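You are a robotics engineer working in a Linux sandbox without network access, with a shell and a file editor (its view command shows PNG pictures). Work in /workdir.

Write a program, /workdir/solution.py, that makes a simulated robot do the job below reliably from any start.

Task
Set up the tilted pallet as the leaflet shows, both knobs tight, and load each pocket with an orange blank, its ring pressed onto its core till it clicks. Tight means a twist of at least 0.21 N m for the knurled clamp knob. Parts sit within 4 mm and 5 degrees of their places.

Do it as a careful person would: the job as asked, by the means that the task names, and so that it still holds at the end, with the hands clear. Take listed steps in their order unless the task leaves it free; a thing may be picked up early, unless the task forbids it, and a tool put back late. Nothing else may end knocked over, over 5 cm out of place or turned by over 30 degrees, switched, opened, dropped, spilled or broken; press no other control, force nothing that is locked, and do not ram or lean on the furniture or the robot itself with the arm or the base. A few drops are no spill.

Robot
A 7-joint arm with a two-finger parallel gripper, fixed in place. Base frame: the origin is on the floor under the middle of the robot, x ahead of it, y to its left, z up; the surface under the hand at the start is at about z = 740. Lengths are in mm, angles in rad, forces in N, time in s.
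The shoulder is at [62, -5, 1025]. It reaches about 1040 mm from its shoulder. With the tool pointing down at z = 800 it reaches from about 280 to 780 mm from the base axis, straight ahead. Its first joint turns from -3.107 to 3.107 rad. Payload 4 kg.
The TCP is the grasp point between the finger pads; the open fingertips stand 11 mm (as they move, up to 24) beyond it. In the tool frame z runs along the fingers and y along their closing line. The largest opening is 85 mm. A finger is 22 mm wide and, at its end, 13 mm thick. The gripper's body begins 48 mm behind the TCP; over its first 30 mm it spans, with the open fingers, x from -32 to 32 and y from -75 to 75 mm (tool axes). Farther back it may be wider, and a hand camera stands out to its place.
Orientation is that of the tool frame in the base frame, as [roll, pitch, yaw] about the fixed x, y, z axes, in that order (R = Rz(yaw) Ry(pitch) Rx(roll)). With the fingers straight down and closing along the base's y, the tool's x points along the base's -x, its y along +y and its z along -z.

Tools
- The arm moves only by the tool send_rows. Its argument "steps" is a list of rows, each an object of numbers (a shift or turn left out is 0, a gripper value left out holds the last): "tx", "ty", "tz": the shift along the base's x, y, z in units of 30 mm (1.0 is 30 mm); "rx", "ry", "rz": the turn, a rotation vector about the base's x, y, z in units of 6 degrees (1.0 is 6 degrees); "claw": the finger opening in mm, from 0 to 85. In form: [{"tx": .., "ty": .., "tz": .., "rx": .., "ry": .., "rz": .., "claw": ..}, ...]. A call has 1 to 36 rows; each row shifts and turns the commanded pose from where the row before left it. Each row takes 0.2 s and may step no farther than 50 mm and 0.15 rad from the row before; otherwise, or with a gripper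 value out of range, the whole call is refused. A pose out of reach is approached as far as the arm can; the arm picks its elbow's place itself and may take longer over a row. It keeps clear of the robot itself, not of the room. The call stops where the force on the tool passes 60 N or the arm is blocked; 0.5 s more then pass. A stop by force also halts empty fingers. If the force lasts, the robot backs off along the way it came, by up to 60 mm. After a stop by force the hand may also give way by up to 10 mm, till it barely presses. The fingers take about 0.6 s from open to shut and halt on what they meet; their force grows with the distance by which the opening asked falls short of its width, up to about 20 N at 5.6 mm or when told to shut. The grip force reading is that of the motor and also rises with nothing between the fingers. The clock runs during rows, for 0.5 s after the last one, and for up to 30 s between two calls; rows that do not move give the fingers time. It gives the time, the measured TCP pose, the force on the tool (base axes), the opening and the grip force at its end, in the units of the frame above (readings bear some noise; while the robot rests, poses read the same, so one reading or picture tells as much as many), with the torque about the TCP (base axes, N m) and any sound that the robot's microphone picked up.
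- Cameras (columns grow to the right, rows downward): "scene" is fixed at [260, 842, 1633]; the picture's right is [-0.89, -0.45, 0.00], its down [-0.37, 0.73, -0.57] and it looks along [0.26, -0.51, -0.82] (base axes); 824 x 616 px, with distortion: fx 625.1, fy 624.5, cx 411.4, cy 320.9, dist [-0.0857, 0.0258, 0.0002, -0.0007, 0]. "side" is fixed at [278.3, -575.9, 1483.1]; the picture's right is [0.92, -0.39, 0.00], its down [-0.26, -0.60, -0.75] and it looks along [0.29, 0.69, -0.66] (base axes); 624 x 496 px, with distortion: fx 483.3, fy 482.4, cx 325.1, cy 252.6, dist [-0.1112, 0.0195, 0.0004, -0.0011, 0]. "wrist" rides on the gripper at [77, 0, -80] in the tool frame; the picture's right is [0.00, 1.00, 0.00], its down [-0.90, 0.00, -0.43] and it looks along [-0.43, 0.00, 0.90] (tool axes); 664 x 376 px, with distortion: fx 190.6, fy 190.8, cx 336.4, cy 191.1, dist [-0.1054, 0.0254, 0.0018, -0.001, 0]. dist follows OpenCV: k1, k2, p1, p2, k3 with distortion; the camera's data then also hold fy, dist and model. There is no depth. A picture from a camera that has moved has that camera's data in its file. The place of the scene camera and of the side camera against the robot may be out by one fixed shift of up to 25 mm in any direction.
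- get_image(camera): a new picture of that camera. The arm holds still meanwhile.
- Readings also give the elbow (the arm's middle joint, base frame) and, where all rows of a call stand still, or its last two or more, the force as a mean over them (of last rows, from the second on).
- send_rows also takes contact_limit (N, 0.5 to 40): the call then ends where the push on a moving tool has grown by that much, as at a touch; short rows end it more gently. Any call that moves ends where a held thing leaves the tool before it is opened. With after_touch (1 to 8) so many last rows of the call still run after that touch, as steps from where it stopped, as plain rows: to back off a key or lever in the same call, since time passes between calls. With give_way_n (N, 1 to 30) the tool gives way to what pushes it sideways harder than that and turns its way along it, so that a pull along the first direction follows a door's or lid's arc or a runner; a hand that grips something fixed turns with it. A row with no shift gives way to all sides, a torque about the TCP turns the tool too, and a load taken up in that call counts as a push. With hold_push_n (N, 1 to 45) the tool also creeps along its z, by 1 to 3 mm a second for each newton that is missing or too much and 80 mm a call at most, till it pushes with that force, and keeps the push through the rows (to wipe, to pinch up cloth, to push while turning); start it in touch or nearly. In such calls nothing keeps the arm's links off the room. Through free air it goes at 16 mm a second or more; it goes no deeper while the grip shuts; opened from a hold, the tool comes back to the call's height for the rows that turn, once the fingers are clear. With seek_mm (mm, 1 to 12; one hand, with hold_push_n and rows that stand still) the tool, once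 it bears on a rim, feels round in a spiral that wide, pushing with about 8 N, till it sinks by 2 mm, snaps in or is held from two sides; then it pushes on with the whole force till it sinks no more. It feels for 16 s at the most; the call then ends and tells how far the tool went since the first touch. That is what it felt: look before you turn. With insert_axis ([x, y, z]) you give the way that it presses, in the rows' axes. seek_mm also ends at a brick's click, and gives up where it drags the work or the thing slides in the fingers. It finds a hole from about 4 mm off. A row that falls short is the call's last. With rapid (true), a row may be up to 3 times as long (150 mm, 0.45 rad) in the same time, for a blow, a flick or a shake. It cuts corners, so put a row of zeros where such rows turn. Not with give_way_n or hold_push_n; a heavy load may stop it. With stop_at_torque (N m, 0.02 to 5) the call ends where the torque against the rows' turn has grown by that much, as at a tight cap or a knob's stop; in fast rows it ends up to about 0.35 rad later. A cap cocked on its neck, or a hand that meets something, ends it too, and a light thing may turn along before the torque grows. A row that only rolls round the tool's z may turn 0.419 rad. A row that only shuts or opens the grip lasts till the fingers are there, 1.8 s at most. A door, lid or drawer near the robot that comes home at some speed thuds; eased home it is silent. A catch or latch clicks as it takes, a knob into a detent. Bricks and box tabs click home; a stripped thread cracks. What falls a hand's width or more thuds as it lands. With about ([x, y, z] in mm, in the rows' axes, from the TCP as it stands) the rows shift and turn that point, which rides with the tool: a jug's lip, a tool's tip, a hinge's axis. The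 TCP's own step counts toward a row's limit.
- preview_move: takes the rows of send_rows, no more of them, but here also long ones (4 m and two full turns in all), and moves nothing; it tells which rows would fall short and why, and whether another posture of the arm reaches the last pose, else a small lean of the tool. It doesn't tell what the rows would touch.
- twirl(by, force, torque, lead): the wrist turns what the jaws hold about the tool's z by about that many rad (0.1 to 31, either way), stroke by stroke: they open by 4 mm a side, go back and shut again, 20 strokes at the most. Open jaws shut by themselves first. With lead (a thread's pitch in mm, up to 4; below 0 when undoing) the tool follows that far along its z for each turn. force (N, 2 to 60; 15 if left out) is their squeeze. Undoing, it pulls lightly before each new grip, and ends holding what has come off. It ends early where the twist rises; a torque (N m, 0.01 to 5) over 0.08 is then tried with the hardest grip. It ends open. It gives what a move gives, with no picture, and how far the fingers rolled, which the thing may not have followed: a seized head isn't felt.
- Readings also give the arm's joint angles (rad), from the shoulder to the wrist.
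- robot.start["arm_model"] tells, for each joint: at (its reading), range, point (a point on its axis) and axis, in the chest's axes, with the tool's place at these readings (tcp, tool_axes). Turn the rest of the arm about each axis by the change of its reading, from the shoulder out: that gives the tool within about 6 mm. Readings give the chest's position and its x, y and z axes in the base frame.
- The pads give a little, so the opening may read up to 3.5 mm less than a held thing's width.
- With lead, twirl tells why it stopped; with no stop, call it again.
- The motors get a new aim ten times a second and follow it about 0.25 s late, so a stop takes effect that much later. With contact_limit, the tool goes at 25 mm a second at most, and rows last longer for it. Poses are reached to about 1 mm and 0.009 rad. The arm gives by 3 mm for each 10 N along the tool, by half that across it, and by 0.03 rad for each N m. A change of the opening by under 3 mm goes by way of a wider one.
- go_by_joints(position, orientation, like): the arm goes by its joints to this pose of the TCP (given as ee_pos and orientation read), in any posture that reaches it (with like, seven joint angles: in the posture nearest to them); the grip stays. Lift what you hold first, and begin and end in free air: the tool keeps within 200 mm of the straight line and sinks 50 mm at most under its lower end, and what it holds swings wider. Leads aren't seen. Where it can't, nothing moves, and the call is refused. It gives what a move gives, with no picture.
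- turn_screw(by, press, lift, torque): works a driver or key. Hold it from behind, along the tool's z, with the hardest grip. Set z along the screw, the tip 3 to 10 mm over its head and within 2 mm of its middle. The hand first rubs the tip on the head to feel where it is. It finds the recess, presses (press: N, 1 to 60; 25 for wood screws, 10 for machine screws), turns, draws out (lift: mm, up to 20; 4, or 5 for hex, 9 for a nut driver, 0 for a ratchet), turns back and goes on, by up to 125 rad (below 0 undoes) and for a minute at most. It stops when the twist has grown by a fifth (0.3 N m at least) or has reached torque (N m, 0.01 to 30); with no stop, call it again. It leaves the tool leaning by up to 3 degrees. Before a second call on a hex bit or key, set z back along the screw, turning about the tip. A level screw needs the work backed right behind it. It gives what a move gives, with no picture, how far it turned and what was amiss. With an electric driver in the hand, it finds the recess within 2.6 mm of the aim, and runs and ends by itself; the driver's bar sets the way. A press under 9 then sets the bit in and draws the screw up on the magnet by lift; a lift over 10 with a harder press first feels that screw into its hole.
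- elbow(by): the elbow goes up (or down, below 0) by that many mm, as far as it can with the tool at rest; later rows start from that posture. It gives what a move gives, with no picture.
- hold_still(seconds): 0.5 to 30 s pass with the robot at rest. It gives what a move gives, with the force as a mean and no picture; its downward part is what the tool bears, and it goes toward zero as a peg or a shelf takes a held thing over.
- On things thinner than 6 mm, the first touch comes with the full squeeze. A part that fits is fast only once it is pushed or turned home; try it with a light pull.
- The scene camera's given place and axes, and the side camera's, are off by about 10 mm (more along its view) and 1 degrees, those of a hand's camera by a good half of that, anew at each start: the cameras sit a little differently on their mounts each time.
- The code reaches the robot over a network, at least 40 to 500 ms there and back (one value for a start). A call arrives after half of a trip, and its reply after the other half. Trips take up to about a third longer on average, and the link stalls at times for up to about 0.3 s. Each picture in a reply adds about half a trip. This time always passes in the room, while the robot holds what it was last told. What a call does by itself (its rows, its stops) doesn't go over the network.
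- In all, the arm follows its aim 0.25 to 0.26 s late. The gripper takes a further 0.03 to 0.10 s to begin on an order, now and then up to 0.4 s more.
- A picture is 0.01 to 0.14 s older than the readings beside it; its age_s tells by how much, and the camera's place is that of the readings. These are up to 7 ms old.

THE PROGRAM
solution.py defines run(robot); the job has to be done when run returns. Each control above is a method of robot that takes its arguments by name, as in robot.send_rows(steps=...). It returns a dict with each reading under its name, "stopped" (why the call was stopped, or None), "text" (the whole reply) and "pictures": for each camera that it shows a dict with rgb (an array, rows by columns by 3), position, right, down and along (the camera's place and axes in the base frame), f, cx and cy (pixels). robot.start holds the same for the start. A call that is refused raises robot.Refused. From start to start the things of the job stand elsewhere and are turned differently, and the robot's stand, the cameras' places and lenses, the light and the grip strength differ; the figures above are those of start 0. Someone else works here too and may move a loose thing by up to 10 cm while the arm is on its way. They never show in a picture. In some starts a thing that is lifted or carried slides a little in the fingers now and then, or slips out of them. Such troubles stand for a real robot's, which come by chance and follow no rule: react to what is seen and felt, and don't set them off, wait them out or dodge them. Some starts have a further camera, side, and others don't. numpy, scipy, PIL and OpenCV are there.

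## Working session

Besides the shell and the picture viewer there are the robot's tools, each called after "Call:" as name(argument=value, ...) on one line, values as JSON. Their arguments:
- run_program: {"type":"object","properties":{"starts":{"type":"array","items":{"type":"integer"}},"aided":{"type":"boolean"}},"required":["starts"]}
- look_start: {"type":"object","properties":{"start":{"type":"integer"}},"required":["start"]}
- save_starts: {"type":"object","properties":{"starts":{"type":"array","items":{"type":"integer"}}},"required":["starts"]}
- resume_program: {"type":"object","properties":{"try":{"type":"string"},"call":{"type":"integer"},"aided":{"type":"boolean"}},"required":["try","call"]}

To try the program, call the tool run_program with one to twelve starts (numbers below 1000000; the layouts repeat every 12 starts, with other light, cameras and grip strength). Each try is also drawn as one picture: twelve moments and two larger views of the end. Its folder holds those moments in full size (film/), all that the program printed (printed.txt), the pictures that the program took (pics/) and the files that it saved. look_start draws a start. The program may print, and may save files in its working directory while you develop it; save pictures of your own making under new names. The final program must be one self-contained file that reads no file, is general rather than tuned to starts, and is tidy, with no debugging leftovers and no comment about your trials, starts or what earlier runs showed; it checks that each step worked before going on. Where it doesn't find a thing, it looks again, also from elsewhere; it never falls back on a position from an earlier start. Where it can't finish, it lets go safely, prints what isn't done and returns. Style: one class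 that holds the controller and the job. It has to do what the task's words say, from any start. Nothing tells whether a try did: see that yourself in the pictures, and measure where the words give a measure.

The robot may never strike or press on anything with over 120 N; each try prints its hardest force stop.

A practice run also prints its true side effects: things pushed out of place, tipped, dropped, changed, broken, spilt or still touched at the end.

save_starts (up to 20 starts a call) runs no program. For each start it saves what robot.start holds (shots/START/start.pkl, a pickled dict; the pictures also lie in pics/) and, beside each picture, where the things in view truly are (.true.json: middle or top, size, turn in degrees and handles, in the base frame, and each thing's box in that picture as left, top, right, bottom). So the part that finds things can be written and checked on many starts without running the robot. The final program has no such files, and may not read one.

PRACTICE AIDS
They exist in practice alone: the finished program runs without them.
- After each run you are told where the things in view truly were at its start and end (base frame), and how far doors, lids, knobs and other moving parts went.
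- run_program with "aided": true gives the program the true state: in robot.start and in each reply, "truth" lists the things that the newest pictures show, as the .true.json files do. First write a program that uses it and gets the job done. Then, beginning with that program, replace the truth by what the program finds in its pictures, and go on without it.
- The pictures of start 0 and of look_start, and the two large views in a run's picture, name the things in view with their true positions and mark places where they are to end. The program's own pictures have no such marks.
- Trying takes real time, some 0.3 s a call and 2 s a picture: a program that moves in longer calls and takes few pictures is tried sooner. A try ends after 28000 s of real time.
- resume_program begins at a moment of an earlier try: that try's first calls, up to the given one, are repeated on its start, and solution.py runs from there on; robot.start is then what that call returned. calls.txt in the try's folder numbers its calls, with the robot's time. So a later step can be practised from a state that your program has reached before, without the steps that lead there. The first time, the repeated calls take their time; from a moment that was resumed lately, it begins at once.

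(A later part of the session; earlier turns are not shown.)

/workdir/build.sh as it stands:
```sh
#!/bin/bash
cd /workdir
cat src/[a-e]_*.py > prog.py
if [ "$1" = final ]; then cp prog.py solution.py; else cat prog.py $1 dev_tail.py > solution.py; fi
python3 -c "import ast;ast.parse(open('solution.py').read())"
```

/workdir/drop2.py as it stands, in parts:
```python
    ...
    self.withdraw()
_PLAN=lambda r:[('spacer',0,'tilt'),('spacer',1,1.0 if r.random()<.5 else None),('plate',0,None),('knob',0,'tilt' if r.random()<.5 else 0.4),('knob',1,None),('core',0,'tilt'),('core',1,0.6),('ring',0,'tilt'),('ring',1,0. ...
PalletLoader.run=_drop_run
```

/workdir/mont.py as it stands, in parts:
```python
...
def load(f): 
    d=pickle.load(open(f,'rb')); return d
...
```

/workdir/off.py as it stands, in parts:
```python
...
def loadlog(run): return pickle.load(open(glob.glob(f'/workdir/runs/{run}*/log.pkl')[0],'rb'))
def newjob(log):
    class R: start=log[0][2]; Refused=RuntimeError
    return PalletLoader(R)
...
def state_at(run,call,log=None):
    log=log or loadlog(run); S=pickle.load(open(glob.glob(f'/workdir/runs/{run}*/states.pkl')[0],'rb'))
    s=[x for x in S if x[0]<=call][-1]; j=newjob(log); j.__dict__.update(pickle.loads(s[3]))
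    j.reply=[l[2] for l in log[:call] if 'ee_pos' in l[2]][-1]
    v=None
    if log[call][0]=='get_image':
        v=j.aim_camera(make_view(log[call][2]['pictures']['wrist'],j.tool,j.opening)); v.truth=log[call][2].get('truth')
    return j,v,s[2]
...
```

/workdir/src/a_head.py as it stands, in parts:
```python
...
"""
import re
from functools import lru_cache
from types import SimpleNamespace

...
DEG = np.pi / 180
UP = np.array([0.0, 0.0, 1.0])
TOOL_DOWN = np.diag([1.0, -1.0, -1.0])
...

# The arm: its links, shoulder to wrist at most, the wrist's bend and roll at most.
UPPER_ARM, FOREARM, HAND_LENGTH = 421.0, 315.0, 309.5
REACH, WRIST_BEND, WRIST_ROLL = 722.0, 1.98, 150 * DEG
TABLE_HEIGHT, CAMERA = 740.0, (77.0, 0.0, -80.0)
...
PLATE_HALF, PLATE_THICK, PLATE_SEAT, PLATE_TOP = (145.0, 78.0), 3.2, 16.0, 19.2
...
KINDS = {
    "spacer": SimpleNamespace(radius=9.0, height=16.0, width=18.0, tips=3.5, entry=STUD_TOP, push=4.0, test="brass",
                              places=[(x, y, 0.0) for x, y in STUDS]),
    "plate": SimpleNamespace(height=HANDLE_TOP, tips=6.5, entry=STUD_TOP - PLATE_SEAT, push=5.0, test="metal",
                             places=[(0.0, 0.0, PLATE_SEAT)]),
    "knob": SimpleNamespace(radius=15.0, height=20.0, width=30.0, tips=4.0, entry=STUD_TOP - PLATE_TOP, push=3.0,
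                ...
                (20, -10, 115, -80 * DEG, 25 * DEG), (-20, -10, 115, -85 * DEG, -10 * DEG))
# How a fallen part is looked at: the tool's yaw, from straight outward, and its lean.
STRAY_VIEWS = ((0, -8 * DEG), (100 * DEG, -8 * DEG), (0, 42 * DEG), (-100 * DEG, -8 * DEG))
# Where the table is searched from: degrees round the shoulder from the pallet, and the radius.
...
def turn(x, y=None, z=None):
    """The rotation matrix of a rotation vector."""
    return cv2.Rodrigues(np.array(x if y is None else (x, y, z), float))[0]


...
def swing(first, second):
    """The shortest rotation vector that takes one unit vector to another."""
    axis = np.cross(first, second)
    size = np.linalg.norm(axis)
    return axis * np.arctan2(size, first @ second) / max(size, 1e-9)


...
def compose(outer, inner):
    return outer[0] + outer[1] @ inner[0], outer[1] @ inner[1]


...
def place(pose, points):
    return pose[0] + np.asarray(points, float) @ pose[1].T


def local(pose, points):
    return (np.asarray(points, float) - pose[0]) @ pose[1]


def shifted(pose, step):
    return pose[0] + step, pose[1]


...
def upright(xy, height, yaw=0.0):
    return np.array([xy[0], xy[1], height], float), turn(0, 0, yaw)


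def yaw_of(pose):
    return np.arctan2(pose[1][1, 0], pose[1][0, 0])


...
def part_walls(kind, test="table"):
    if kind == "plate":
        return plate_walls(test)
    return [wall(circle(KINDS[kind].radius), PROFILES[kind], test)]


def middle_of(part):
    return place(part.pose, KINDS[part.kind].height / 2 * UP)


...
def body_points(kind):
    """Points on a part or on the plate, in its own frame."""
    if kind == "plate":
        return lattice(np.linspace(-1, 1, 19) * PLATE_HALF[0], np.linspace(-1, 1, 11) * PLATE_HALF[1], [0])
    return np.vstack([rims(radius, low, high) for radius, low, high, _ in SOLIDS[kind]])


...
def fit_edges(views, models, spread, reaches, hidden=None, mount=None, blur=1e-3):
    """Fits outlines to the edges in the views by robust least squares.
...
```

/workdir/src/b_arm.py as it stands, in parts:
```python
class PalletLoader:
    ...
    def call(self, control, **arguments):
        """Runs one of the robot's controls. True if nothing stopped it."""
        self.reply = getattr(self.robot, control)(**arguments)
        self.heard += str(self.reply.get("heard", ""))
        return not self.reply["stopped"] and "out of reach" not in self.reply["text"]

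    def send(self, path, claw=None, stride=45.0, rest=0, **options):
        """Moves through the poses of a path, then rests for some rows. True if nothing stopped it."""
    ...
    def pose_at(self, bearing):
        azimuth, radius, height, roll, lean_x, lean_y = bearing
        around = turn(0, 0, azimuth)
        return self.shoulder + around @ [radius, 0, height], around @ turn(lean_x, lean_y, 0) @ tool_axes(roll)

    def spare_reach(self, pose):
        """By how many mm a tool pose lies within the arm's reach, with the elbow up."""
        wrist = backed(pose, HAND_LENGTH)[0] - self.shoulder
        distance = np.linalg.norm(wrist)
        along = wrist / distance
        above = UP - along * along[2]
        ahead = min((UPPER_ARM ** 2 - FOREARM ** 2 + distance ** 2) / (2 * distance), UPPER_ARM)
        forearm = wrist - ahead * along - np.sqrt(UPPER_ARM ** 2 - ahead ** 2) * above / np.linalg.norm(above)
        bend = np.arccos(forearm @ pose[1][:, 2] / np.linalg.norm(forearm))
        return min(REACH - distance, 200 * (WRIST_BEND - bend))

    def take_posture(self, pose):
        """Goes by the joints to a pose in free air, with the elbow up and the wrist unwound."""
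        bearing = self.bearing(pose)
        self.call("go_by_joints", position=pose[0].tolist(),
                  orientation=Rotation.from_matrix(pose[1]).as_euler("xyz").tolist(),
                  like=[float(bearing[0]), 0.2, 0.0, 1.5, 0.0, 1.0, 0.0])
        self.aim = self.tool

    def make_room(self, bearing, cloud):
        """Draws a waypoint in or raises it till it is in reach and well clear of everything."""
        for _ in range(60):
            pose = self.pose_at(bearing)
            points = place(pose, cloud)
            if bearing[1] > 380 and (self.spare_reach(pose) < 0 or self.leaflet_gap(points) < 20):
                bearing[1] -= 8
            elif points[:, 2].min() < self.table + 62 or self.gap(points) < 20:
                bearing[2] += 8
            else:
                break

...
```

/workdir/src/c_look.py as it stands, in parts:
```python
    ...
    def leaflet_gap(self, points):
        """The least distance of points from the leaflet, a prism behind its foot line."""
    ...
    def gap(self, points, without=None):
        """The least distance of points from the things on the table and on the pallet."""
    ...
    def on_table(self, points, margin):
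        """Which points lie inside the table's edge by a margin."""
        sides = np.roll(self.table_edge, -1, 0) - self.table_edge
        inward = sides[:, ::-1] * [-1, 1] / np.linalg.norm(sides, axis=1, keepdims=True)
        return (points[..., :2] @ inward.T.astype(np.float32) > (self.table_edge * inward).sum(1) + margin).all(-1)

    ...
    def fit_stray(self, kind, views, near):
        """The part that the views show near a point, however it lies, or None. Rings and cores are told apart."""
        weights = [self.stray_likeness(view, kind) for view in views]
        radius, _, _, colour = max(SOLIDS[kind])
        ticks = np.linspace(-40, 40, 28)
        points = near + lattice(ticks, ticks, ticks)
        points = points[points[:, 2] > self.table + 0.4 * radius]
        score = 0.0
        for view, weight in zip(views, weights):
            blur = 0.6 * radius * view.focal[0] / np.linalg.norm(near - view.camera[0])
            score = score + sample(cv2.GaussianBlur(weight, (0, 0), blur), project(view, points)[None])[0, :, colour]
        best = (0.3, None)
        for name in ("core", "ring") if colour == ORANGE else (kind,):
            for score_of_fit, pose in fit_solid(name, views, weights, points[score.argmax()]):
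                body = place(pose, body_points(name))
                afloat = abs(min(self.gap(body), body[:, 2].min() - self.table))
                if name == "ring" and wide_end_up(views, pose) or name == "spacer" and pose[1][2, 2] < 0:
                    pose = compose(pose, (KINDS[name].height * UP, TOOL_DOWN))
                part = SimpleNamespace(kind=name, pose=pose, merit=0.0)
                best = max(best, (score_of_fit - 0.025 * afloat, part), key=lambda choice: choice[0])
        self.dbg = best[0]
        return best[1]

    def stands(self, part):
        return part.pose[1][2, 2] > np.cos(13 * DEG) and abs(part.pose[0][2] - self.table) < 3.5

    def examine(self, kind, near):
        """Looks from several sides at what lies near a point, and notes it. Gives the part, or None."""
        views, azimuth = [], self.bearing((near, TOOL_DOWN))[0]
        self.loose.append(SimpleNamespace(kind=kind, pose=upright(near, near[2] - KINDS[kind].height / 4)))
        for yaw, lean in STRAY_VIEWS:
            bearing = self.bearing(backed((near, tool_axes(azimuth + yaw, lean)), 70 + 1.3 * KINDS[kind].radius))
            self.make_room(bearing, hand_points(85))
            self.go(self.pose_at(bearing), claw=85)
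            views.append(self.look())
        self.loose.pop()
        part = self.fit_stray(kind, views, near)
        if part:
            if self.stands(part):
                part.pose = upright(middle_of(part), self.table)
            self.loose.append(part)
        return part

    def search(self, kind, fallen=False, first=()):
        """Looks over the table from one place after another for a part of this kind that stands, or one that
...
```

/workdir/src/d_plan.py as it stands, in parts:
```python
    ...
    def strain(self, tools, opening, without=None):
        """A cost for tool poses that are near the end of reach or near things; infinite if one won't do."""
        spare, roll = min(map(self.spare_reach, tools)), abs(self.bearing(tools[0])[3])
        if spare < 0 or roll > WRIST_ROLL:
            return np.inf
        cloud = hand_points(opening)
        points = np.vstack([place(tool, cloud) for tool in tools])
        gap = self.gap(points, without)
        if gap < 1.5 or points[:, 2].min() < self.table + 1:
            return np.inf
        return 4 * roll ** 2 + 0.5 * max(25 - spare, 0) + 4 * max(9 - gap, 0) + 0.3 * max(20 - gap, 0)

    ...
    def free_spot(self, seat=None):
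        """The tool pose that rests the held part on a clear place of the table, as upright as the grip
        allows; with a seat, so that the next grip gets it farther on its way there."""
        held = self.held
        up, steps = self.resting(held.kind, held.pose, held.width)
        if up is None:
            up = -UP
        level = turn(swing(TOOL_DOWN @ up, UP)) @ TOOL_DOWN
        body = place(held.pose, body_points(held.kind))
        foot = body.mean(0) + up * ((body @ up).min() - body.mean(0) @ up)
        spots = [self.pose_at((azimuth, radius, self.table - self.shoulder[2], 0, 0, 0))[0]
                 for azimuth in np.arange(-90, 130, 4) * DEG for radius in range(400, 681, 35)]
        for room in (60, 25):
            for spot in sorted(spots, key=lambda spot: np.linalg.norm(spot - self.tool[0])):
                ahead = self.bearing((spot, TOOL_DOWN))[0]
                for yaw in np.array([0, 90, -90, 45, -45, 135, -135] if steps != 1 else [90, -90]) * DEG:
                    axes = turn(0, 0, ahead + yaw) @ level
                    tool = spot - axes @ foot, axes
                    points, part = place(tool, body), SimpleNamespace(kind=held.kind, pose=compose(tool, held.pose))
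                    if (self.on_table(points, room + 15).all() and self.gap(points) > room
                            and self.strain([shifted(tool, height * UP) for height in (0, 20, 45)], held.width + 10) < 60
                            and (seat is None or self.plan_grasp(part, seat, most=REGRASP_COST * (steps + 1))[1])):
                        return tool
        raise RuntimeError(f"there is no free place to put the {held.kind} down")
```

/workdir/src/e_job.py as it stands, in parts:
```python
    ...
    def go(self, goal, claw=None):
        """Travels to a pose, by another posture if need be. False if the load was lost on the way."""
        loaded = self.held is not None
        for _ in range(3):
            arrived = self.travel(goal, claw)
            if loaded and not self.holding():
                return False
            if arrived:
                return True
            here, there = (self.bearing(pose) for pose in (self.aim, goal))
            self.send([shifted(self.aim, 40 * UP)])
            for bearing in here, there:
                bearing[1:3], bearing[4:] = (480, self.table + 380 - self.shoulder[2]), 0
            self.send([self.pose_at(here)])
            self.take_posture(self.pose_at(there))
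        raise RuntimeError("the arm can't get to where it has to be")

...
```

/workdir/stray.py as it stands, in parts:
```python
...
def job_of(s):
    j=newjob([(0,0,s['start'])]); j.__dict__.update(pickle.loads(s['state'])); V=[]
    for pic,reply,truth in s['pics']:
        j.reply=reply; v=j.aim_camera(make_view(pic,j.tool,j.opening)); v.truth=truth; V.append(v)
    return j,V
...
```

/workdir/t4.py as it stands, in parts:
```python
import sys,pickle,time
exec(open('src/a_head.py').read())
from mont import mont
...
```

View /workdir/v/m.png

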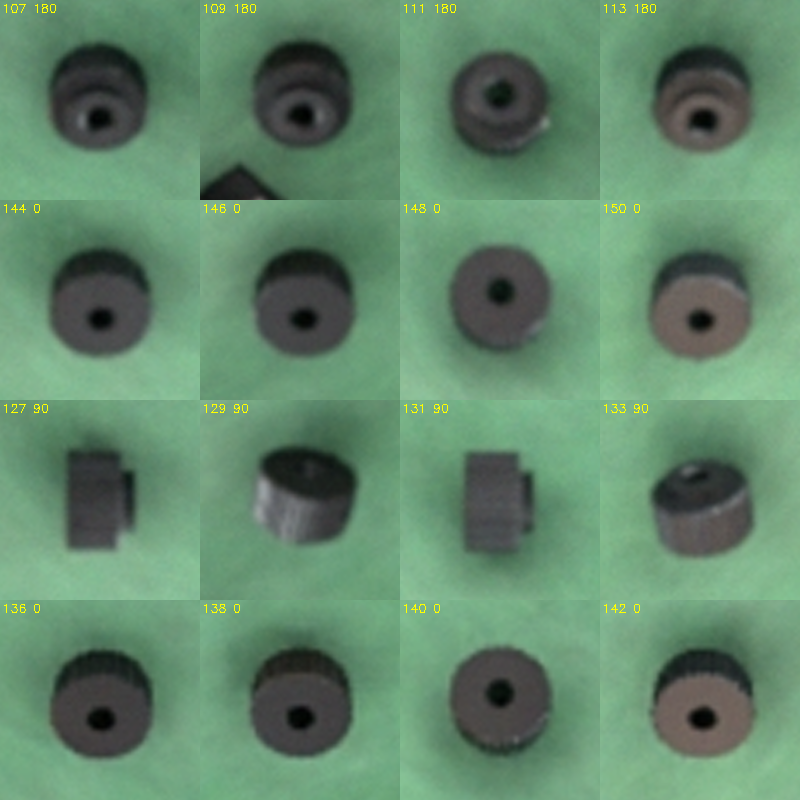

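```bash
cd /workdir && python3 - <<'E'
def rep(p,a,b):
    s=open(p).read(); assert s.count(a)==1,(p,a,s.count(a)); open(p,'w').write(s.replace(a,b))
A,B,C,D,E_=['src/'+n for n in('a_head.py','b_arm.py','c_look.py','d_plan.py','e_job.py')]
rep(A,'''# The arm: its links, shoulder to wrist at most, the wrist's bend and roll at most.
UPPER_ARM, FOREARM, HAND_LENGTH = 421.0, 315.0, 309.5
REACH, WRIST_BEND, WRIST_ROLL = 722.0, 1.98, 150 * DEG''','''# The arm: its links, shoulder to wrist at least and at most, the wrist's bend and roll at most.
UPPER_ARM, FOREARM, HAND_LENGTH = 421.0, 315.0, 309.5
FOLDED, REACH, WRIST_BEND, WRIST_ROLL = 256.0, 722.0, 1.98, 150 * DEG''')
rep(A,'''# How a fallen part is looked at: the tool's yaw, from straight outward, and its lean.
STRAY_VIEWS = ((0, -8 * DEG), (100 * DEG, -8 * DEG), (0, 42 * DEG), (-100 * DEG, -8 * DEG))''','''# How a fallen part is looked at: the tool's yaw, from straight outward, and its lean.
STRAY_VIEWS = ((115 * DEG, -8 * DEG), (0, 12 * DEG), (0, -12 * DEG), (-115 * DEG, -8 * DEG))''')
rep(A,'''def yaw_of(pose):''','''def overturned(kind, pose):
    """A part's pose with its ends swapped."""
    return compose(pose, (KINDS[kind].height * UP, TOOL_DOWN))


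def yaw_of(pose):''')
rep(B,'''    def spare_reach(self, pose):
        """By how many mm a tool pose lies within the arm's reach, with the elbow up."""
''','''    def reach(self, pose):
        """How the arm stands at a tool pose with its elbow up: the mm to spare before it is stretched
        and before it is folded, and how far the wrist bends downward."""
''')
rep(B,'''        bend = np.arccos(forearm @ pose[1][:, 2] / np.linalg.norm(forearm))
        return min(REACH - distance, 200 * (WRIST_BEND - bend))
''','''        bend = swing(forearm / np.linalg.norm(forearm), pose[1][:, 2])
        downward = bend @ np.cross(UP, along) / np.linalg.norm(above)
        return min(REACH - distance, 200 * (WRIST_BEND - np.linalg.norm(bend))), distance - FOLDED, downward
''')
rep(B,'''            if bearing[1] > 380 and (self.spare_reach(pose) < 0 or self.leaflet_gap(points) < 20):
                bearing[1] -= 8
''','''            outer, inner, _ = self.reach(pose)
            if inner < 0:
                bearing[1] += 8
            elif bearing[1] > 380 and (outer < 0 or self.leaflet_gap(points) < 20):
                bearing[1] -= 8
''')
rep(D,'''        spare, roll = min(map(self.spare_reach, tools)), abs(self.bearing(tools[0])[3])
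''','''        outer, inner, bend = np.min([self.reach(tool) for tool in tools], 0)
        spare, roll = min(outer, inner), abs(self.bearing(tools[0])[3])
''')
rep(D,'''        return 4 * roll ** 2 + 0.5 * max(25 - spare, 0) + 4 * max(9 - gap, 0) + 0.3 * max(20 - gap, 0)''',
'''        crowding = 4 * max(9 - gap, 0) + 0.3 * max(20 - gap, 0)
        return 4 * roll ** 2 + 0.5 * max(25 - spare, 0) + 50 * max(-bend, 0) + crowding''')
rep(D,'''                for yaw in np.array([0, 90, -90, 45, -45, 135, -135] if steps != 1 else [90, -90]) * DEG:
                    axes = turn(0, 0, ahead + yaw) @ level
                    tool = spot - axes @ foot, axes
                    points, part = place(tool, body), SimpleNamespace(kind=held.kind, pose=compose(tool, held.pose))
                    if (self.on_table(points, room + 15).all() and self.gap(points) > room
                            and self.strain([shifted(tool, height * UP) for height in (0, 20, 45)], held.width + 10) < 60
''','''                for yaw in np.array([0, 90, -90, 45, -45, 135, -135] if steps != 1 else [90, -90]) * DEG:
                    axes = turn(0, 0, ahead + yaw) @ level
                    tool = spot - axes @ foot, axes
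                    points, part = place(tool, body), SimpleNamespace(kind=held.kind, pose=compose(tool, held.pose))
                    if (self.on_table(points, room + 15).all() and self.gap(points) > room
                            and self.strain([shifted(tool, height * UP) for height in (0, 20, 45)], held.width + 10) < most
''')
rep(D,"for room in (60, 25):","for room, most in ((60, 18), (25, 60)):")
rep(B,'''        self.call("go_by_joints", position=pose[0].tolist(),
                  orientation=Rotation.from_matrix(pose[1]).as_euler("xyz").tolist(),
                  like=[float(bearing[0]), 0.2, 0.0, 1.5, 0.0, 1.0, 0.0])
        self.aim = self.tool
''','''        with suppress(self.robot.Refused):
            self.call("go_by_joints", position=pose[0].tolist(),
                      orientation=Rotation.from_matrix(pose[1]).as_euler("xyz").tolist(),
                      like=[float(bearing[0]), 0.2, 0.0, 1.5, 0.0, 1.0, 0.0])
        self.aim = self.tool

    def unwind(self, goal):
        """Rises into free air while the wrist rolls back, and takes the usual posture high over a goal."""
        here, there, wound = self.bearing(self.aim), self.bearing(goal), self.reply["joint angles"][6]
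        lifted = self.pose_at(here + (0, 0, 50, -0.1 * wound, 0, 0))
        here[3] -= 0.7 * wound
        for bearing in here, there:
            bearing[1:3], bearing[4:] = (480, self.table + 380 - self.shoulder[2]), 0
        self.send([lifted, self.pose_at(here)])
        self.take_posture(self.pose_at(there))
''')
rep(A,"import re\n","import re\nfrom contextlib import suppress\n")
rep(E_,'''            here, there = (self.bearing(pose) for pose in (self.aim, goal))
            self.send([shifted(self.aim, 40 * UP)])
            for bearing in here, there:
                bearing[1:3], bearing[4:] = (480, self.table + 380 - self.shoulder[2]), 0
            self.send([self.pose_at(here)])
            self.take_posture(self.pose_at(there))
''','''            self.unwind(goal)
''')
rep(C,'''                    pose = compose(pose, (KINDS[name].height * UP, TOOL_DOWN))
''','''                    pose = overturned(name, pose)
''')
rep(C,'''    def stands(self, part):''','''    def knob_at_rest(self, views, knob):
        """A knob on either end has much the same outline; the height of its wide part tells which end is up."""
        plate_top = compose(self.pallet, upright((0, 0), PLATE_TOP))
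        for ground, test in (upright((0, 0), self.table), "table"), (plate_top, "dark"):
            middle = local(ground, middle_of(knob))
            if abs(middle[2] - 10) < 6 and abs(ground[1][:, 2] @ knob.pose[1][:, 2]) > 0.9:
                pose_of = lambda v: compose(ground, upright(middle[:2] + v[:2], v[2] - 2))
                fit = fit_edges(views, [(pose_of, part_walls("knob", test))], (3, 3, 2), (6, 4, 2), blur=0.3)
                self.dbg2 = fit
                if fit.share > 0.4:
                    pose = pose_of(np.r_[fit.values[:2], 2])
                    return pose if fit.values[2] > 0 else overturned("knob", pose)
        return knob.pose

    def stands(self, part):''')
rep(C,'''        if part:
            if self.stands(part):
''','''        if part:
            if kind == "knob":
                part.pose = self.knob_at_rest(views, part)
            sunk = self.table - place(part.pose, body_points(part.kind))[:, 2].min()
            part.pose = shifted(part.pose, max(sunk, 0) * UP)
            if self.stands(part):
''')
E
grep -n spare_reach src/*.py; ./build.sh; cat > t28.py <<'E'
from stray import *
for run in ('015_start24','015_start29'):
    log=loadlog(run); S=pickle.load(open(f'runs/{run}/states.pkl','rb'))
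    for s in [s for s in S if s[1]=='examine' and s[2][0]=='knob'][:7]:
        n=s[0]; calls=[i for i in range(n,min(n+12,len(log))) if log[i][0]=='get_image'][:4]
        if len(calls)<4: continue
        V=[state_at(run,c,log)[1] for c in calls]; j=state_at(run,n,log)[0]; V=[V[0],V[1],V[3]]
        t=min(V[0].truth,key=lambda t:np.linalg.norm(t['centre']-s[2][1]))
        p=j.fit_stray('knob',V,s[2][1]); j.dbg2=None; p.pose=j.knob_at_rest(V,p)
        print(run,n,t['tilt'],'-> %.0f'%(np.arccos(p.pose[1][2,2])/DEG),middle_of(p)-t['centre'],j.dbg2 and (j.dbg2.values,j.dbg2.share))
S=pickle.load(open('strays.pkl','rb'))
for i in (5,10,11,17,18,24):
    s=S[i]; j,V=job_of(s); c=np.array(s['t']['centre']); p=j.fit_stray('knob',V[1:],c+[3,-3,2]); j.dbg2=None
    if p: p.pose=j.knob_at_rest(V[1:],p); print(i,s['t']['tilt'],'-> %.0f'%(np.arccos(p.pose[1][2,2])/DEG),middle_of(p)-c,j.dbg2 and (j.dbg2.values,j.dbg2.share))
log=loadlog('013_start37'); j=newjob(log)
for i in (20,60,100,164,168,200):
    if 'joint angles' in log[i][2]: j.reply=log[i][2]; print(np.array(j.reach(j.tool)),log[i][2]['joint angles'])
E
python3 t28.py
```

```text
Traceback (most recent call last):
  File "/workdir/t28.py", line 9, in <module>
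    p=j.fit_stray('knob',V,s[2][1]); j.dbg2=None; p.pose=j.knob_at_rest(V,p)
                                                         ~~~~~~~~~~~~~~^^^^^
  File "/workdir/prog.py", line 1036, in knob_at_rest
    middle = local(ground, middle_of(knob))
                           ~~~~~~~~~^^^^^^
  File "/workdir/prog.py", line 262, in middle_of
    return place(part.pose, KINDS[part.kind].height / 2 * UP)
                 ^^^^^^^^^
AttributeError: 'NoneType' object has no attribute 'pose'
```

```bash
cd /workdir && sed -i 's/j=state_at(run,n,log)\[0\];/j=newjob(log); j.__dict__.update(pickle.loads(s[3]));/' t28.py && python3 t28.py
```

```text
015_start24 106 180 -> 180 [-0.65  0.62  0.01] (array([ 0.12,  0.07, -2.36]), 1.0)
015_start24 126 90 -> 89 [-0.29  0.8  -2.05] None
015_start24 143 0 -> 0 [0.04 0.78 0.01] (array([ 0.  , -0.08,  1.49]), 0.9916666666666667)
015_start24 162 90 -> 90 [-0.74  0.01 -2.21] None
015_start24 185 0 -> 0 [-0.47  0.48  0.01] (array([ 0.09, -0.07,  1.48]), 0.9916666666666667)
015_start24 207 90 -> 90 [-0.96  0.8  -1.93] None
015_start24 227 0 -> 0 [-0.57  0.94  0.01] (array([-0.07, -0.09,  1.29]), 0.975)
015_start29 110 90 -> 91 [-0.61 -0.34 -1.89] None
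015_start29 135 0 -> 0 [-0.02 -0.37  0.09] (array([-0.09,  0.04,  0.96]), 1.0)
5 17 -> 17 [-0.33  0.19 -0.95] (array([-0.53,  0.06,  2.4 ]), 0.81875)
10 180 -> 180 [-0.25 -0.97 -0.29] (array([ 0.54, -0.14, -1.72]), 0.85)
11 180 -> 180 [-0.55 -0.16 -0.29] (array([-0.01,  0.19, -1.71]), 0.925)
17 17 -> 115 [ 1.84  1.43 -1.74] None
18 180 -> 180 [ 0.14 -0.45  0.15] (array([-0.02,  0.19, -2.76]), 0.9333333333333333)
24 180 -> 180 [-0.23  0.44 -0.11] (array([ 0.18, -0.1 , -2.32]), 0.9230769230769231)
[259.9  206.1    0.42] [0.824, 0.611, -0.073, 1.805, 0.162, 0.431, 1.347]
[274.28 191.72   0.38] [1.107, 0.691, 0.764, 1.88, -1.014, 0.634, -2.892]
[325.16  11.67  -0.34] [1.353, 0.396, 0.518, 2.466, 0.298, -0.353, -0.471]
[305.15   8.43  -0.44] [1.344, 0.485, 0.513, 2.477, 0.272, -0.457, -0.468]
[ 44.32 421.68   1.18] [0.468, 1.164, 0.426, 0.817, -0.414, 1.222, 0.12]
```

```bash
cd /workdir && sed -i '/self.dbg2 = fit/d; s/return pose if fit.values\[2\] > 0 else/return pose if fit.values[2] > -0.4 else/' src/c_look.py && sed -i "s/('plate',0,None)/('plate',0,0.5 if r.random()<.4 else None)/" drop2.py && ./build.sh drop2.py
```

```text
(no output)
```

Call:
run_program(starts=[25,26,27,29,30,31,32,33], aided=true)

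```text
start 25: the program ran to its end; ended at 1055 s after 425 calls; force stops 0; side effects: none; picture: runs/016_start25/film.png
truly, at the start (base frame, mm): pocket plate middle [101.0, 613.0, 754.0], turned -123.0 degrees; brass spacer middle [124.0, 368.0, 748.0], turned -42.0 degrees; brass spacer middle [265.0, 335.0, 748.0], turned 15.0 degrees; orange cored blank middle [558.0, -50.0, 766.0], turned 100.0 degrees; orange cored blank middle [534.0, 226.0, 766.0], turned 9.0 degrees; orange cored blank middle [634.0, -7.0, 766.0], turned 43.0 degrees; orange cored blank middle [767.0, 3.0, 766.0], turned -110.0 degrees; orange cored blank middle [808.0, 188.0, 766.0], turned -55.0 degrees; knurled clamp knob middle [281.0, 236.0, 750.0], turned 103.0 degrees; knurled clamp knob middle [552.0, 393.0, 750.0], turned -116.0 degrees; orange blank ring middle [568.0, 84.0, 756.0], turned -62.0 degrees; orange blank ring middle [758.0, 322.0, 756.0], turned -155.0 degrees; orange blank ring middle [699.0, 218.0, 756.0], turned -179.0 degrees; orange blank ring middle [733.0, 122.0, 756.0], turned 165.0 degrees; orange blank ring middle [388.0, 125.0, 756.0], turned 41.0 degrees
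truly, at the end (base frame, mm): pocket plate middle [382.0, 382.0, 810.0], turned -45.0 degrees; brass spacer middle [496.0, 323.0, 799.0], turned -85.0 degrees; brass spacer middle [322.0, 496.0, 799.0], turned -20.0 degrees; orange cored blank middle [439.0, 369.0, 816.0], turned -172.0 degrees; orange cored blank middle [701.0, 48.0, 766.0], turned -1.0 degrees; orange cored blank middle [369.0, 440.0, 816.0], turned 40.0 degrees; orange cored blank middle [767.0, 3.0, 766.0], turned -110.0 degrees; orange cored blank middle [808.0, 188.0, 766.0], turned -55.0 degrees; knurled clamp knob middle [317.0, 490.0, 826.0], turned 134.0 degrees; knurled clamp knob middle [490.0, 317.0, 826.0], turned -114.0 degrees; orange blank ring middle [434.0, 364.0, 841.0], turned 24.0 degrees; orange blank ring middle [758.0, 322.0, 756.0], turned -155.0 degrees; orange blank ring middle [778.0, 247.0, 756.0], turned -178.0 degrees; orange blank ring middle [733.0, 122.0, 756.0], turned 165.0 degrees; orange blank ring middle [364.0, 435.0, 842.0], turned 16.0 degrees; leaflet middle [574.0, 641.0, 873.0], turned -35.0 degrees
calls 426 real 1013 in calls 811 seated 9

start 26: the program ran to its end; ended at 164 s after 56 calls; force stops 0; side effects: none; picture: runs/016_start26/film.png
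truly, at the start (base frame, mm): pocket plate middle [543.0, 538.0, 754.0], turned -5.0 degrees; brass spacer middle [358.0, 150.0, 748.0], turned 150.0 degrees; brass spacer middle [473.0, -31.0, 748.0], turned 54.0 degrees; orange cored blank middle [338.0, -135.0, 766.0], turned 100.0 degrees; orange cored blank middle [424.0, 81.0, 766.0], turned -50.0 degrees; orange cored blank middle [483.0, -274.0, 766.0], turned 89.0 degrees; orange cored blank middle [799.0, -46.0, 766.0], turned -100.0 degrees; orange cored blank middle [681.0, -95.0, 766.0], turned -50.0 degrees; knurled clamp knob middle [425.0, 360.0, 750.0], turned 45.0 degrees; knurled clamp knob middle [341.0, 236.0, 750.0], turned -59.0 degrees; orange blank ring middle [386.0, -252.0, 756.0], turned -22.0 degrees; orange blank ring middle [556.0, -74.0, 756.0], turned -108.0 degrees; orange blank ring middle [644.0, -191.0, 756.0], turned -178.0 degrees; orange blank ring middle [502.0, -177.0, 756.0], turned -169.0 degrees; orange blank ring middle [702.0, -274.0, 756.0], turned 23.0 degrees
truly, at the end (base frame, mm): pocket plate middle [543.0, 538.0, 754.0], turned -5.0 degrees; brass spacer middle [579.0, 322.0, 799.0], turned 165.0 degrees; brass spacer middle [580.0, -40.0, 749.0], turned 88.0 degrees; orange cored blank middle [338.0, -135.0, 766.0], turned 100.0 degrees; orange cored blank middle [392.0, -12.0, 766.0], turned -54.0 degrees; orange cored blank middle [483.0, -274.0, 766.0], turned 89.0 degrees; orange cored blank middle [799.0, -46.0, 766.0], turned -100.0 degrees; orange cored blank middle [681.0, -95.0, 766.0], turned -50.0 degrees; knurled clamp knob middle [425.0, 360.0, 750.0], turned 45.0 degrees; knurled clamp knob middle [341.0, 236.0, 750.0], turned -59.0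 degrees; orange blank ring middle [386.0, -252.0, 756.0], turned -22.0 degrees; orange blank ring middle [556.0, -74.0, 756.0], turned -108.0 degrees; orange blank ring middle [644.0, -191.0, 756.0], turned -178.0 degrees; orange blank ring middle [502.0, -177.0, 756.0], turned -169.0 degrees; orange blank ring middle [702.0, -274.0, 756.0], turned 23.0 degrees
calls 57 real 193 in calls 123 seated 1

start 27: the program ran to its end; ended at 2119 s after 734 calls; force stops 0; side effects: none; picture: runs/016_start27/film.png
truly, at the start (base frame, mm): pocket plate middle [139.0, 651.0, 754.0], turned -97.0 degrees; brass spacer middle [229.0, 481.0, 748.0], turned 119.0 degrees; brass spacer middle [332.0, 558.0, 748.0], turned -69.0 degrees; orange cored blank middle [453.0, 111.0, 766.0], turned 77.0 degrees; orange cored blank middle [655.0, 275.0, 766.0], turned 133.0 degrees; orange cored blank middle [635.0, 50.0, 766.0], turned -154.0 degrees; orange cored blank middle [659.0, 154.0, 766.0], turned 8.0 degrees; orange cored blank middle [711.0, 359.0, 766.0], turned 167.0 degrees; knurled clamp knob middle [329.0, 308.0, 750.0], turned -140.0 degrees; knurled clamp knob middle [431.0, 252.0, 750.0], turned 26.0 degrees; orange blank ring middle [533.0, 30.0, 756.0], turned -157.0 degrees; orange blank ring middle [544.0, 170.0, 756.0], turned 87.0 degrees; orange blank ring middle [512.0, 528.0, 756.0], turned -76.0 degrees; orange blank ring middle [771.0, 62.0, 756.0], turned 2.0 degrees; orange blank ring middle [770.0, 235.0, 756.0], turned -161.0 degrees
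truly, at the end (base frame, mm): pocket plate middle [453.0, 383.0, 811.0], turned -45.0 degrees; brass spacer middle [393.0, 496.0, 799.0], turned -128.0 degrees; brass spacer middle [566.0, 323.0, 799.0], turned -127.0 degrees; orange cored blank middle [512.0, 370.0, 817.0], turned 156.0 degrees; orange cored blank middle [655.0, 275.0, 766.0], turned 133.0 degrees; orange cored blank middle [635.0, 50.0, 766.0], turned -154.0 degrees; orange cored blank middle [269.0, 573.0, 766.0], turned 45.0 degrees; orange cored blank middle [711.0, 359.0, 766.0], turned 167.0 degrees; knurled clamp knob middle [431.0, 433.0, 796.0], turned 113.0 degrees; knurled clamp knob middle [388.0, 490.0, 826.0], turned 60.0 degrees; orange blank ring middle [506.0, 364.0, 842.0], turned -15.0 degrees; orange blank ring middle [543.0, 174.0, 756.0], turned 86.0 degrees; orange blank ring middle [512.0, 528.0, 756.0], turned -76.0 degrees; orange blank ring middle [771.0, 62.0, 756.0], turned 2.0 degrees; orange blank ring middle [771.0, 238.0, 756.0], turned -158.0 degrees
calls 735 real 2130 in calls 1809 seated 6

start 29: the program ran to its end; ended at 1069 s after 419 calls; force stops 0; side effects: none; picture: runs/016_start29/film.png
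truly, at the start (base frame, mm): pocket plate middle [31.0, 681.0, 754.0], turned -147.0 degrees; brass spacer middle [116.0, 564.0, 748.0], turned -127.0 degrees; brass spacer middle [447.0, 593.0, 748.0], turned 49.0 degrees; orange cored blank middle [402.0, 143.0, 766.0], turned -112.0 degrees; orange cored blank middle [723.0, 93.0, 766.0], turned -87.0 degrees; orange cored blank middle [514.0, 110.0, 766.0], turned 65.0 degrees; orange cored blank middle [534.0, 260.0, 766.0], turned 93.0 degrees; orange cored blank middle [572.0, 435.0, 766.0], turned 177.0 degrees; knurled clamp knob middle [80.0, 422.0, 750.0], turned -160.0 degrees; knurled clamp knob middle [438.0, 523.0, 750.0], turned 28.0 degrees; orange blank ring middle [592.0, 54.0, 756.0], turned 125.0 degrees; orange blank ring middle [307.0, 258.0, 756.0], turned -45.0 degrees; orange blank ring middle [756.0, 338.0, 756.0], turned -103.0 degrees; orange blank ring middle [616.0, 154.0, 756.0], turned 159.0 degrees; orange blank ring middle [648.0, 273.0, 756.0], turned 30.0 degrees
truly, at the end (base frame, mm): pocket plate middle [312.0, 453.0, 810.0], turned -45.0 degrees; brass spacer middle [252.0, 567.0, 799.0], turned 168.0 degrees; brass spacer middle [425.0, 394.0, 799.0], turned 50.0 degrees; orange cored blank middle [402.0, 143.0, 766.0], turned -112.0 degrees; orange cored blank middle [723.0, 93.0, 766.0], turned -87.0 degrees; orange cored blank middle [370.0, 440.0, 816.0], turned 152.0 degrees; orange cored blank middle [299.0, 510.0, 816.0], turned -34.0 degrees; orange cored blank middle [572.0, 436.0, 766.0], turned 176.0 degrees; knurled clamp knob middle [419.0, 388.0, 826.0], turned -152.0 degrees; knurled clamp knob middle [246.0, 561.0, 826.0], turned 79.0 degrees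; orange blank ring middle [592.0, 54.0, 756.0], turned 125.0 degrees; orange blank ring middle [294.0, 505.0, 842.0], turned 29.0 degrees; orange blank ring middle [756.0, 338.0, 756.0], turned -103.0 degrees; orange blank ring middle [364.0, 434.0, 842.0], turned 79.0 degrees; orange blank ring middle [655.0, 270.0, 756.0], turned 28.0 degrees
calls 420 real 1027 in calls 804 seated 9

start 30: the program ran to its end; ended at 1542 s after 624 calls; force stops 0; side effects: gp knob1 on the floor; picture: runs/016_start30/film.png
truly, at the start (base frame, mm): pocket plate middle [598.0, 574.0, 754.0], turned 98.0 degrees; brass spacer middle [741.0, 332.0, 748.0], turned -176.0 degrees; brass spacer middle [400.0, -121.0, 748.0], turned -138.0 degrees; orange cored blank middle [374.0, 42.0, 766.0], turned -13.0 degrees; orange cored blank middle [562.0, -48.0, 766.0], turned -4.0 degrees; orange cored blank middle [383.0, -211.0, 766.0], turned 24.0 degrees; orange cored blank middle [665.0, 112.0, 766.0], turned -47.0 degrees; orange cored blank middle [656.0, -14.0, 766.0], turned -4.0 degrees; knurled clamp knob middle [448.0, 295.0, 750.0], turned 2.0 degrees; knurled clamp knob middle [426.0, 350.0, 750.0], turned 31.0 degrees; orange blank ring middle [378.0, -45.0, 756.0], turned -80.0 degrees; orange blank ring middle [459.0, -19.0, 756.0], turned -7.0 degrees; orange blank ring middle [845.0, -139.0, 756.0], turned -72.0 degrees; orange blank ring middle [535.0, -154.0, 756.0], turned -160.0 degrees; orange blank ring middle [627.0, -150.0, 756.0], turned -164.0 degrees
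truly, at the end (base frame, mm): pocket plate middle [541.0, 201.0, 811.0], turned -90.0 degrees; brass spacer middle [579.0, 322.0, 799.0], turned -175.0 degrees; brass spacer middle [579.0, 78.0, 799.0], turned -75.0 degrees; orange cored blank middle [374.0, 42.0, 766.0], turned -13.0 degrees; orange cored blank middle [573.0, 151.0, 816.0], turned 39.0 degrees; orange cored blank middle [574.0, 251.0, 817.0], turned -160.0 degrees; orange cored blank middle [665.0, 112.0, 766.0], turned -47.0 degrees; orange cored blank middle [656.0, -14.0, 766.0], turned -4.0 degrees; knurled clamp knob middle [571.0, 322.0, 826.0], turned 50.0 degrees; knurled clamp knob middle [-71.0, 243.0, 15.0], turned -114.0 degrees; orange blank ring middle [378.0, -45.0, 756.0], turned -80.0 degrees; orange blank ring middle [459.0, -19.0, 756.0], turned -7.0 degrees; orange blank ring middle [845.0, -139.0, 756.0], turned -72.0 degrees; orange blank ring middle [565.0, 151.0, 842.0], turned -98.0 degrees; orange blank ring middle [566.0, 251.0, 842.0], turned -167.0 degrees; leaflet middle [867.0, 292.0, 873.0], turned -90.0 degrees
calls 625 real 1452 in calls 1116 seated 8

start 31: the program ran to its end; ended at 1150 s after 470 calls; force stops 0; side effects: none; picture: runs/016_start31/film.png
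truly, at the start (base frame, mm): pocket plate middle [189.0, 655.0, 754.0], turned -45.0 degrees; brass spacer middle [450.0, 337.0, 748.0], turned 175.0 degrees; brass spacer middle [248.0, 445.0, 748.0], turned -164.0 degrees; orange cored blank middle [450.0, 221.0, 766.0], turned 173.0 degrees; orange cored blank middle [810.0, 311.0, 766.0], turned 155.0 degrees; orange cored blank middle [753.0, 103.0, 766.0], turned 38.0 degrees; orange cored blank middle [738.0, 240.0, 766.0], turned 103.0 degrees; orange cored blank middle [691.0, -25.0, 766.0], turned 173.0 degrees; knurled clamp knob middle [273.0, 390.0, 750.0], turned 11.0 degrees; knurled clamp knob middle [626.0, 249.0, 750.0], turned -73.0 degrees; orange blank ring middle [648.0, 56.0, 756.0], turned -39.0 degrees; orange blank ring middle [535.0, 166.0, 756.0], turned -11.0 degrees; orange blank ring middle [617.0, 539.0, 756.0], turned 101.0 degrees; orange blank ring middle [880.0, 105.0, 756.0], turned 140.0 degrees; orange blank ring middle [754.0, 407.0, 756.0], turned -95.0 degrees
truly, at the end (base frame, mm): pocket plate middle [488.0, 418.0, 811.0], turned -45.0 degrees; brass spacer middle [601.0, 359.0, 799.0], turned -146.0 degrees; brass spacer middle [429.0, 531.0, 799.0], turned 126.0 degrees; orange cored blank middle [547.0, 406.0, 817.0], turned -158.0 degrees; orange cored blank middle [810.0, 311.0, 766.0], turned 155.0 degrees; orange cored blank middle [753.0, 103.0, 766.0], turned 38.0 degrees; orange cored blank middle [738.0, 240.0, 766.0], turned 103.0 degrees; orange cored blank middle [476.0, 476.0, 816.0], turned 173.0 degrees; knurled clamp knob middle [423.0, 525.0, 826.0], turned 152.0 degrees; knurled clamp knob middle [596.0, 353.0, 826.0], turned -32.0 degrees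; orange blank ring middle [541.0, 400.0, 842.0], turned 124.0 degrees; orange blank ring middle [470.0, 471.0, 842.0], turned -21.0 degrees; orange blank ring middle [617.0, 539.0, 756.0], turned 101.0 degrees; orange blank ring middle [880.0, 105.0, 756.0], turned 140.0 degrees; orange blank ring middle [754.0, 407.0, 756.0], turned -95.0 degrees
calls 471 real 1130 in calls 857 seated 9

start 32: the program ran to its end; ended at 145 s after 56 calls; force stops 0; side effects: none; picture: runs/016_start32/film.png
truly, at the start (base frame, mm): pocket plate middle [576.0, 240.0, 754.0], turned -92.0 degrees; brass spacer middle [349.0, 64.0, 748.0], turned 92.0 degrees; brass spacer middle [435.0, -163.0, 748.0], turned -144.0 degrees; orange cored blank middle [514.0, -419.0, 766.0], turned -86.0 degrees; orange cored blank middle [543.0, -335.0, 766.0], turned -113.0 degrees; orange cored blank middle [460.0, -526.0, 766.0], turned 6.0 degrees; orange cored blank middle [364.0, -566.0, 766.0], turned 116.0 degrees; orange cored blank middle [664.0, -307.0, 766.0], turned 13.0 degrees; knurled clamp knob middle [455.0, -347.0, 750.0], turned -81.0 degrees; knurled clamp knob middle [676.0, -180.0, 750.0], turned -165.0 degrees; orange blank ring middle [454.0, -655.0, 756.0], turned -85.0 degrees; orange blank ring middle [537.0, -528.0, 756.0], turned -5.0 degrees; orange blank ring middle [380.0, -379.0, 756.0], turned 69.0 degrees; orange blank ring middle [673.0, -617.0, 756.0], turned -77.0 degrees; orange blank ring middle [764.0, -435.0, 756.0], turned 67.0 degrees; leaflet middle [875.0, -151.0, 873.0], turned -86.0 degrees
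truly, at the end (base frame, mm): pocket plate middle [576.0, 240.0, 754.0], turned -92.0 degrees; brass spacer middle [597.0, 120.0, 752.0], turned 104.0 degrees; brass spacer middle [579.0, 21.0, 799.0], turned -142.0 degrees; orange cored blank middle [514.0, -419.0, 766.0], turned -86.0 degrees; orange cored blank middle [543.0, -335.0, 766.0], turned -113.0 degrees; orange cored blank middle [460.0, -526.0, 766.0], turned 6.0 degrees; orange cored blank middle [364.0, -566.0, 766.0], turned 116.0 degrees; orange cored blank middle [664.0, -307.0, 766.0], turned 13.0 degrees; knurled clamp knob middle [455.0, -347.0, 750.0], turned -81.0 degrees; knurled clamp knob middle [676.0, -180.0, 750.0], turned -165.0 degrees; orange blank ring middle [454.0, -655.0, 756.0], turned -85.0 degrees; orange blank ring middle [537.0, -528.0, 756.0], turned -5.0 degrees; orange blank ring middle [380.0, -379.0, 756.0], turned 69.0 degrees; orange blank ring middle [673.0, -617.0, 756.0], turned -77.0 degrees; orange blank ring middle [764.0, -435.0, 756.0], turned 67.0 degrees; leaflet middle [875.0, -151.0, 873.0], turned -86.0 degrees
calls 57 real 169 in calls 112 seated 1

start 33: the program ran to its end; ended at 1051 s after 397 calls; force stops 0; side effects: none; picture: runs/016_start33/film.png
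truly, at the start (base frame, mm): pocket plate middle [239.0, 643.0, 754.0], turned 27.0 degrees; brass spacer middle [364.0, 299.0, 748.0], turned -106.0 degrees; brass spacer middle [164.0, 439.0, 748.0], turned -62.0 degrees; orange cored blank middle [675.0, 279.0, 766.0], turned 179.0 degrees; orange cored blank middle [543.0, 33.0, 766.0], turned -162.0 degrees; orange cored blank middle [851.0, 342.0, 766.0], turned 5.0 degrees; orange cored blank middle [699.0, 129.0, 766.0], turned 53.0 degrees; orange cored blank middle [616.0, 423.0, 766.0], turned 65.0 degrees; knurled clamp knob middle [246.0, 411.0, 750.0], turned -127.0 degrees; knurled clamp knob middle [418.0, 221.0, 750.0], turned 48.0 degrees; orange blank ring middle [460.0, 112.0, 756.0], turned 174.0 degrees; orange blank ring middle [747.0, 230.0, 756.0], turned -41.0 degrees; orange blank ring middle [568.0, 506.0, 756.0], turned 81.0 degrees; orange blank ring middle [564.0, 162.0, 756.0], turned -152.0 degrees; orange blank ring middle [653.0, 54.0, 756.0], turned 2.0 degrees
truly, at the end (base frame, mm): pocket plate middle [453.0, 383.0, 811.0], turned -45.0 degrees; brass spacer middle [567.0, 323.0, 799.0], turned -45.0 degrees; brass spacer middle [393.0, 496.0, 799.0], turned -76.0 degrees; orange cored blank middle [511.0, 370.0, 816.0], turned -126.0 degrees; orange cored blank middle [440.0, 441.0, 817.0], turned -162.0 degrees; orange cored blank middle [851.0, 342.0, 766.0], turned 5.0 degrees; orange cored blank middle [781.0, 143.0, 766.0], turned 45.0 degrees; orange cored blank middle [616.0, 423.0, 766.0], turned 65.0 degrees; knurled clamp knob middle [388.0, 490.0, 827.0], turned -115.0 degrees; knurled clamp knob middle [560.0, 318.0, 826.0], turned -105.0 degrees; orange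 blank ring middle [435.0, 436.0, 842.0], turned 168.0 degrees; orange blank ring middle [747.0, 230.0, 756.0], turned -41.0 degrees; orange blank ring middle [568.0, 506.0, 756.0], turned 81.0 degrees; orange blank ring middle [506.0, 364.0, 842.0], turned -61.0 degrees; orange blank ring middle [622.0, 247.0, 756.0], turned 45.0 degrees
calls 398 real 948 in calls 782 seated 9
```

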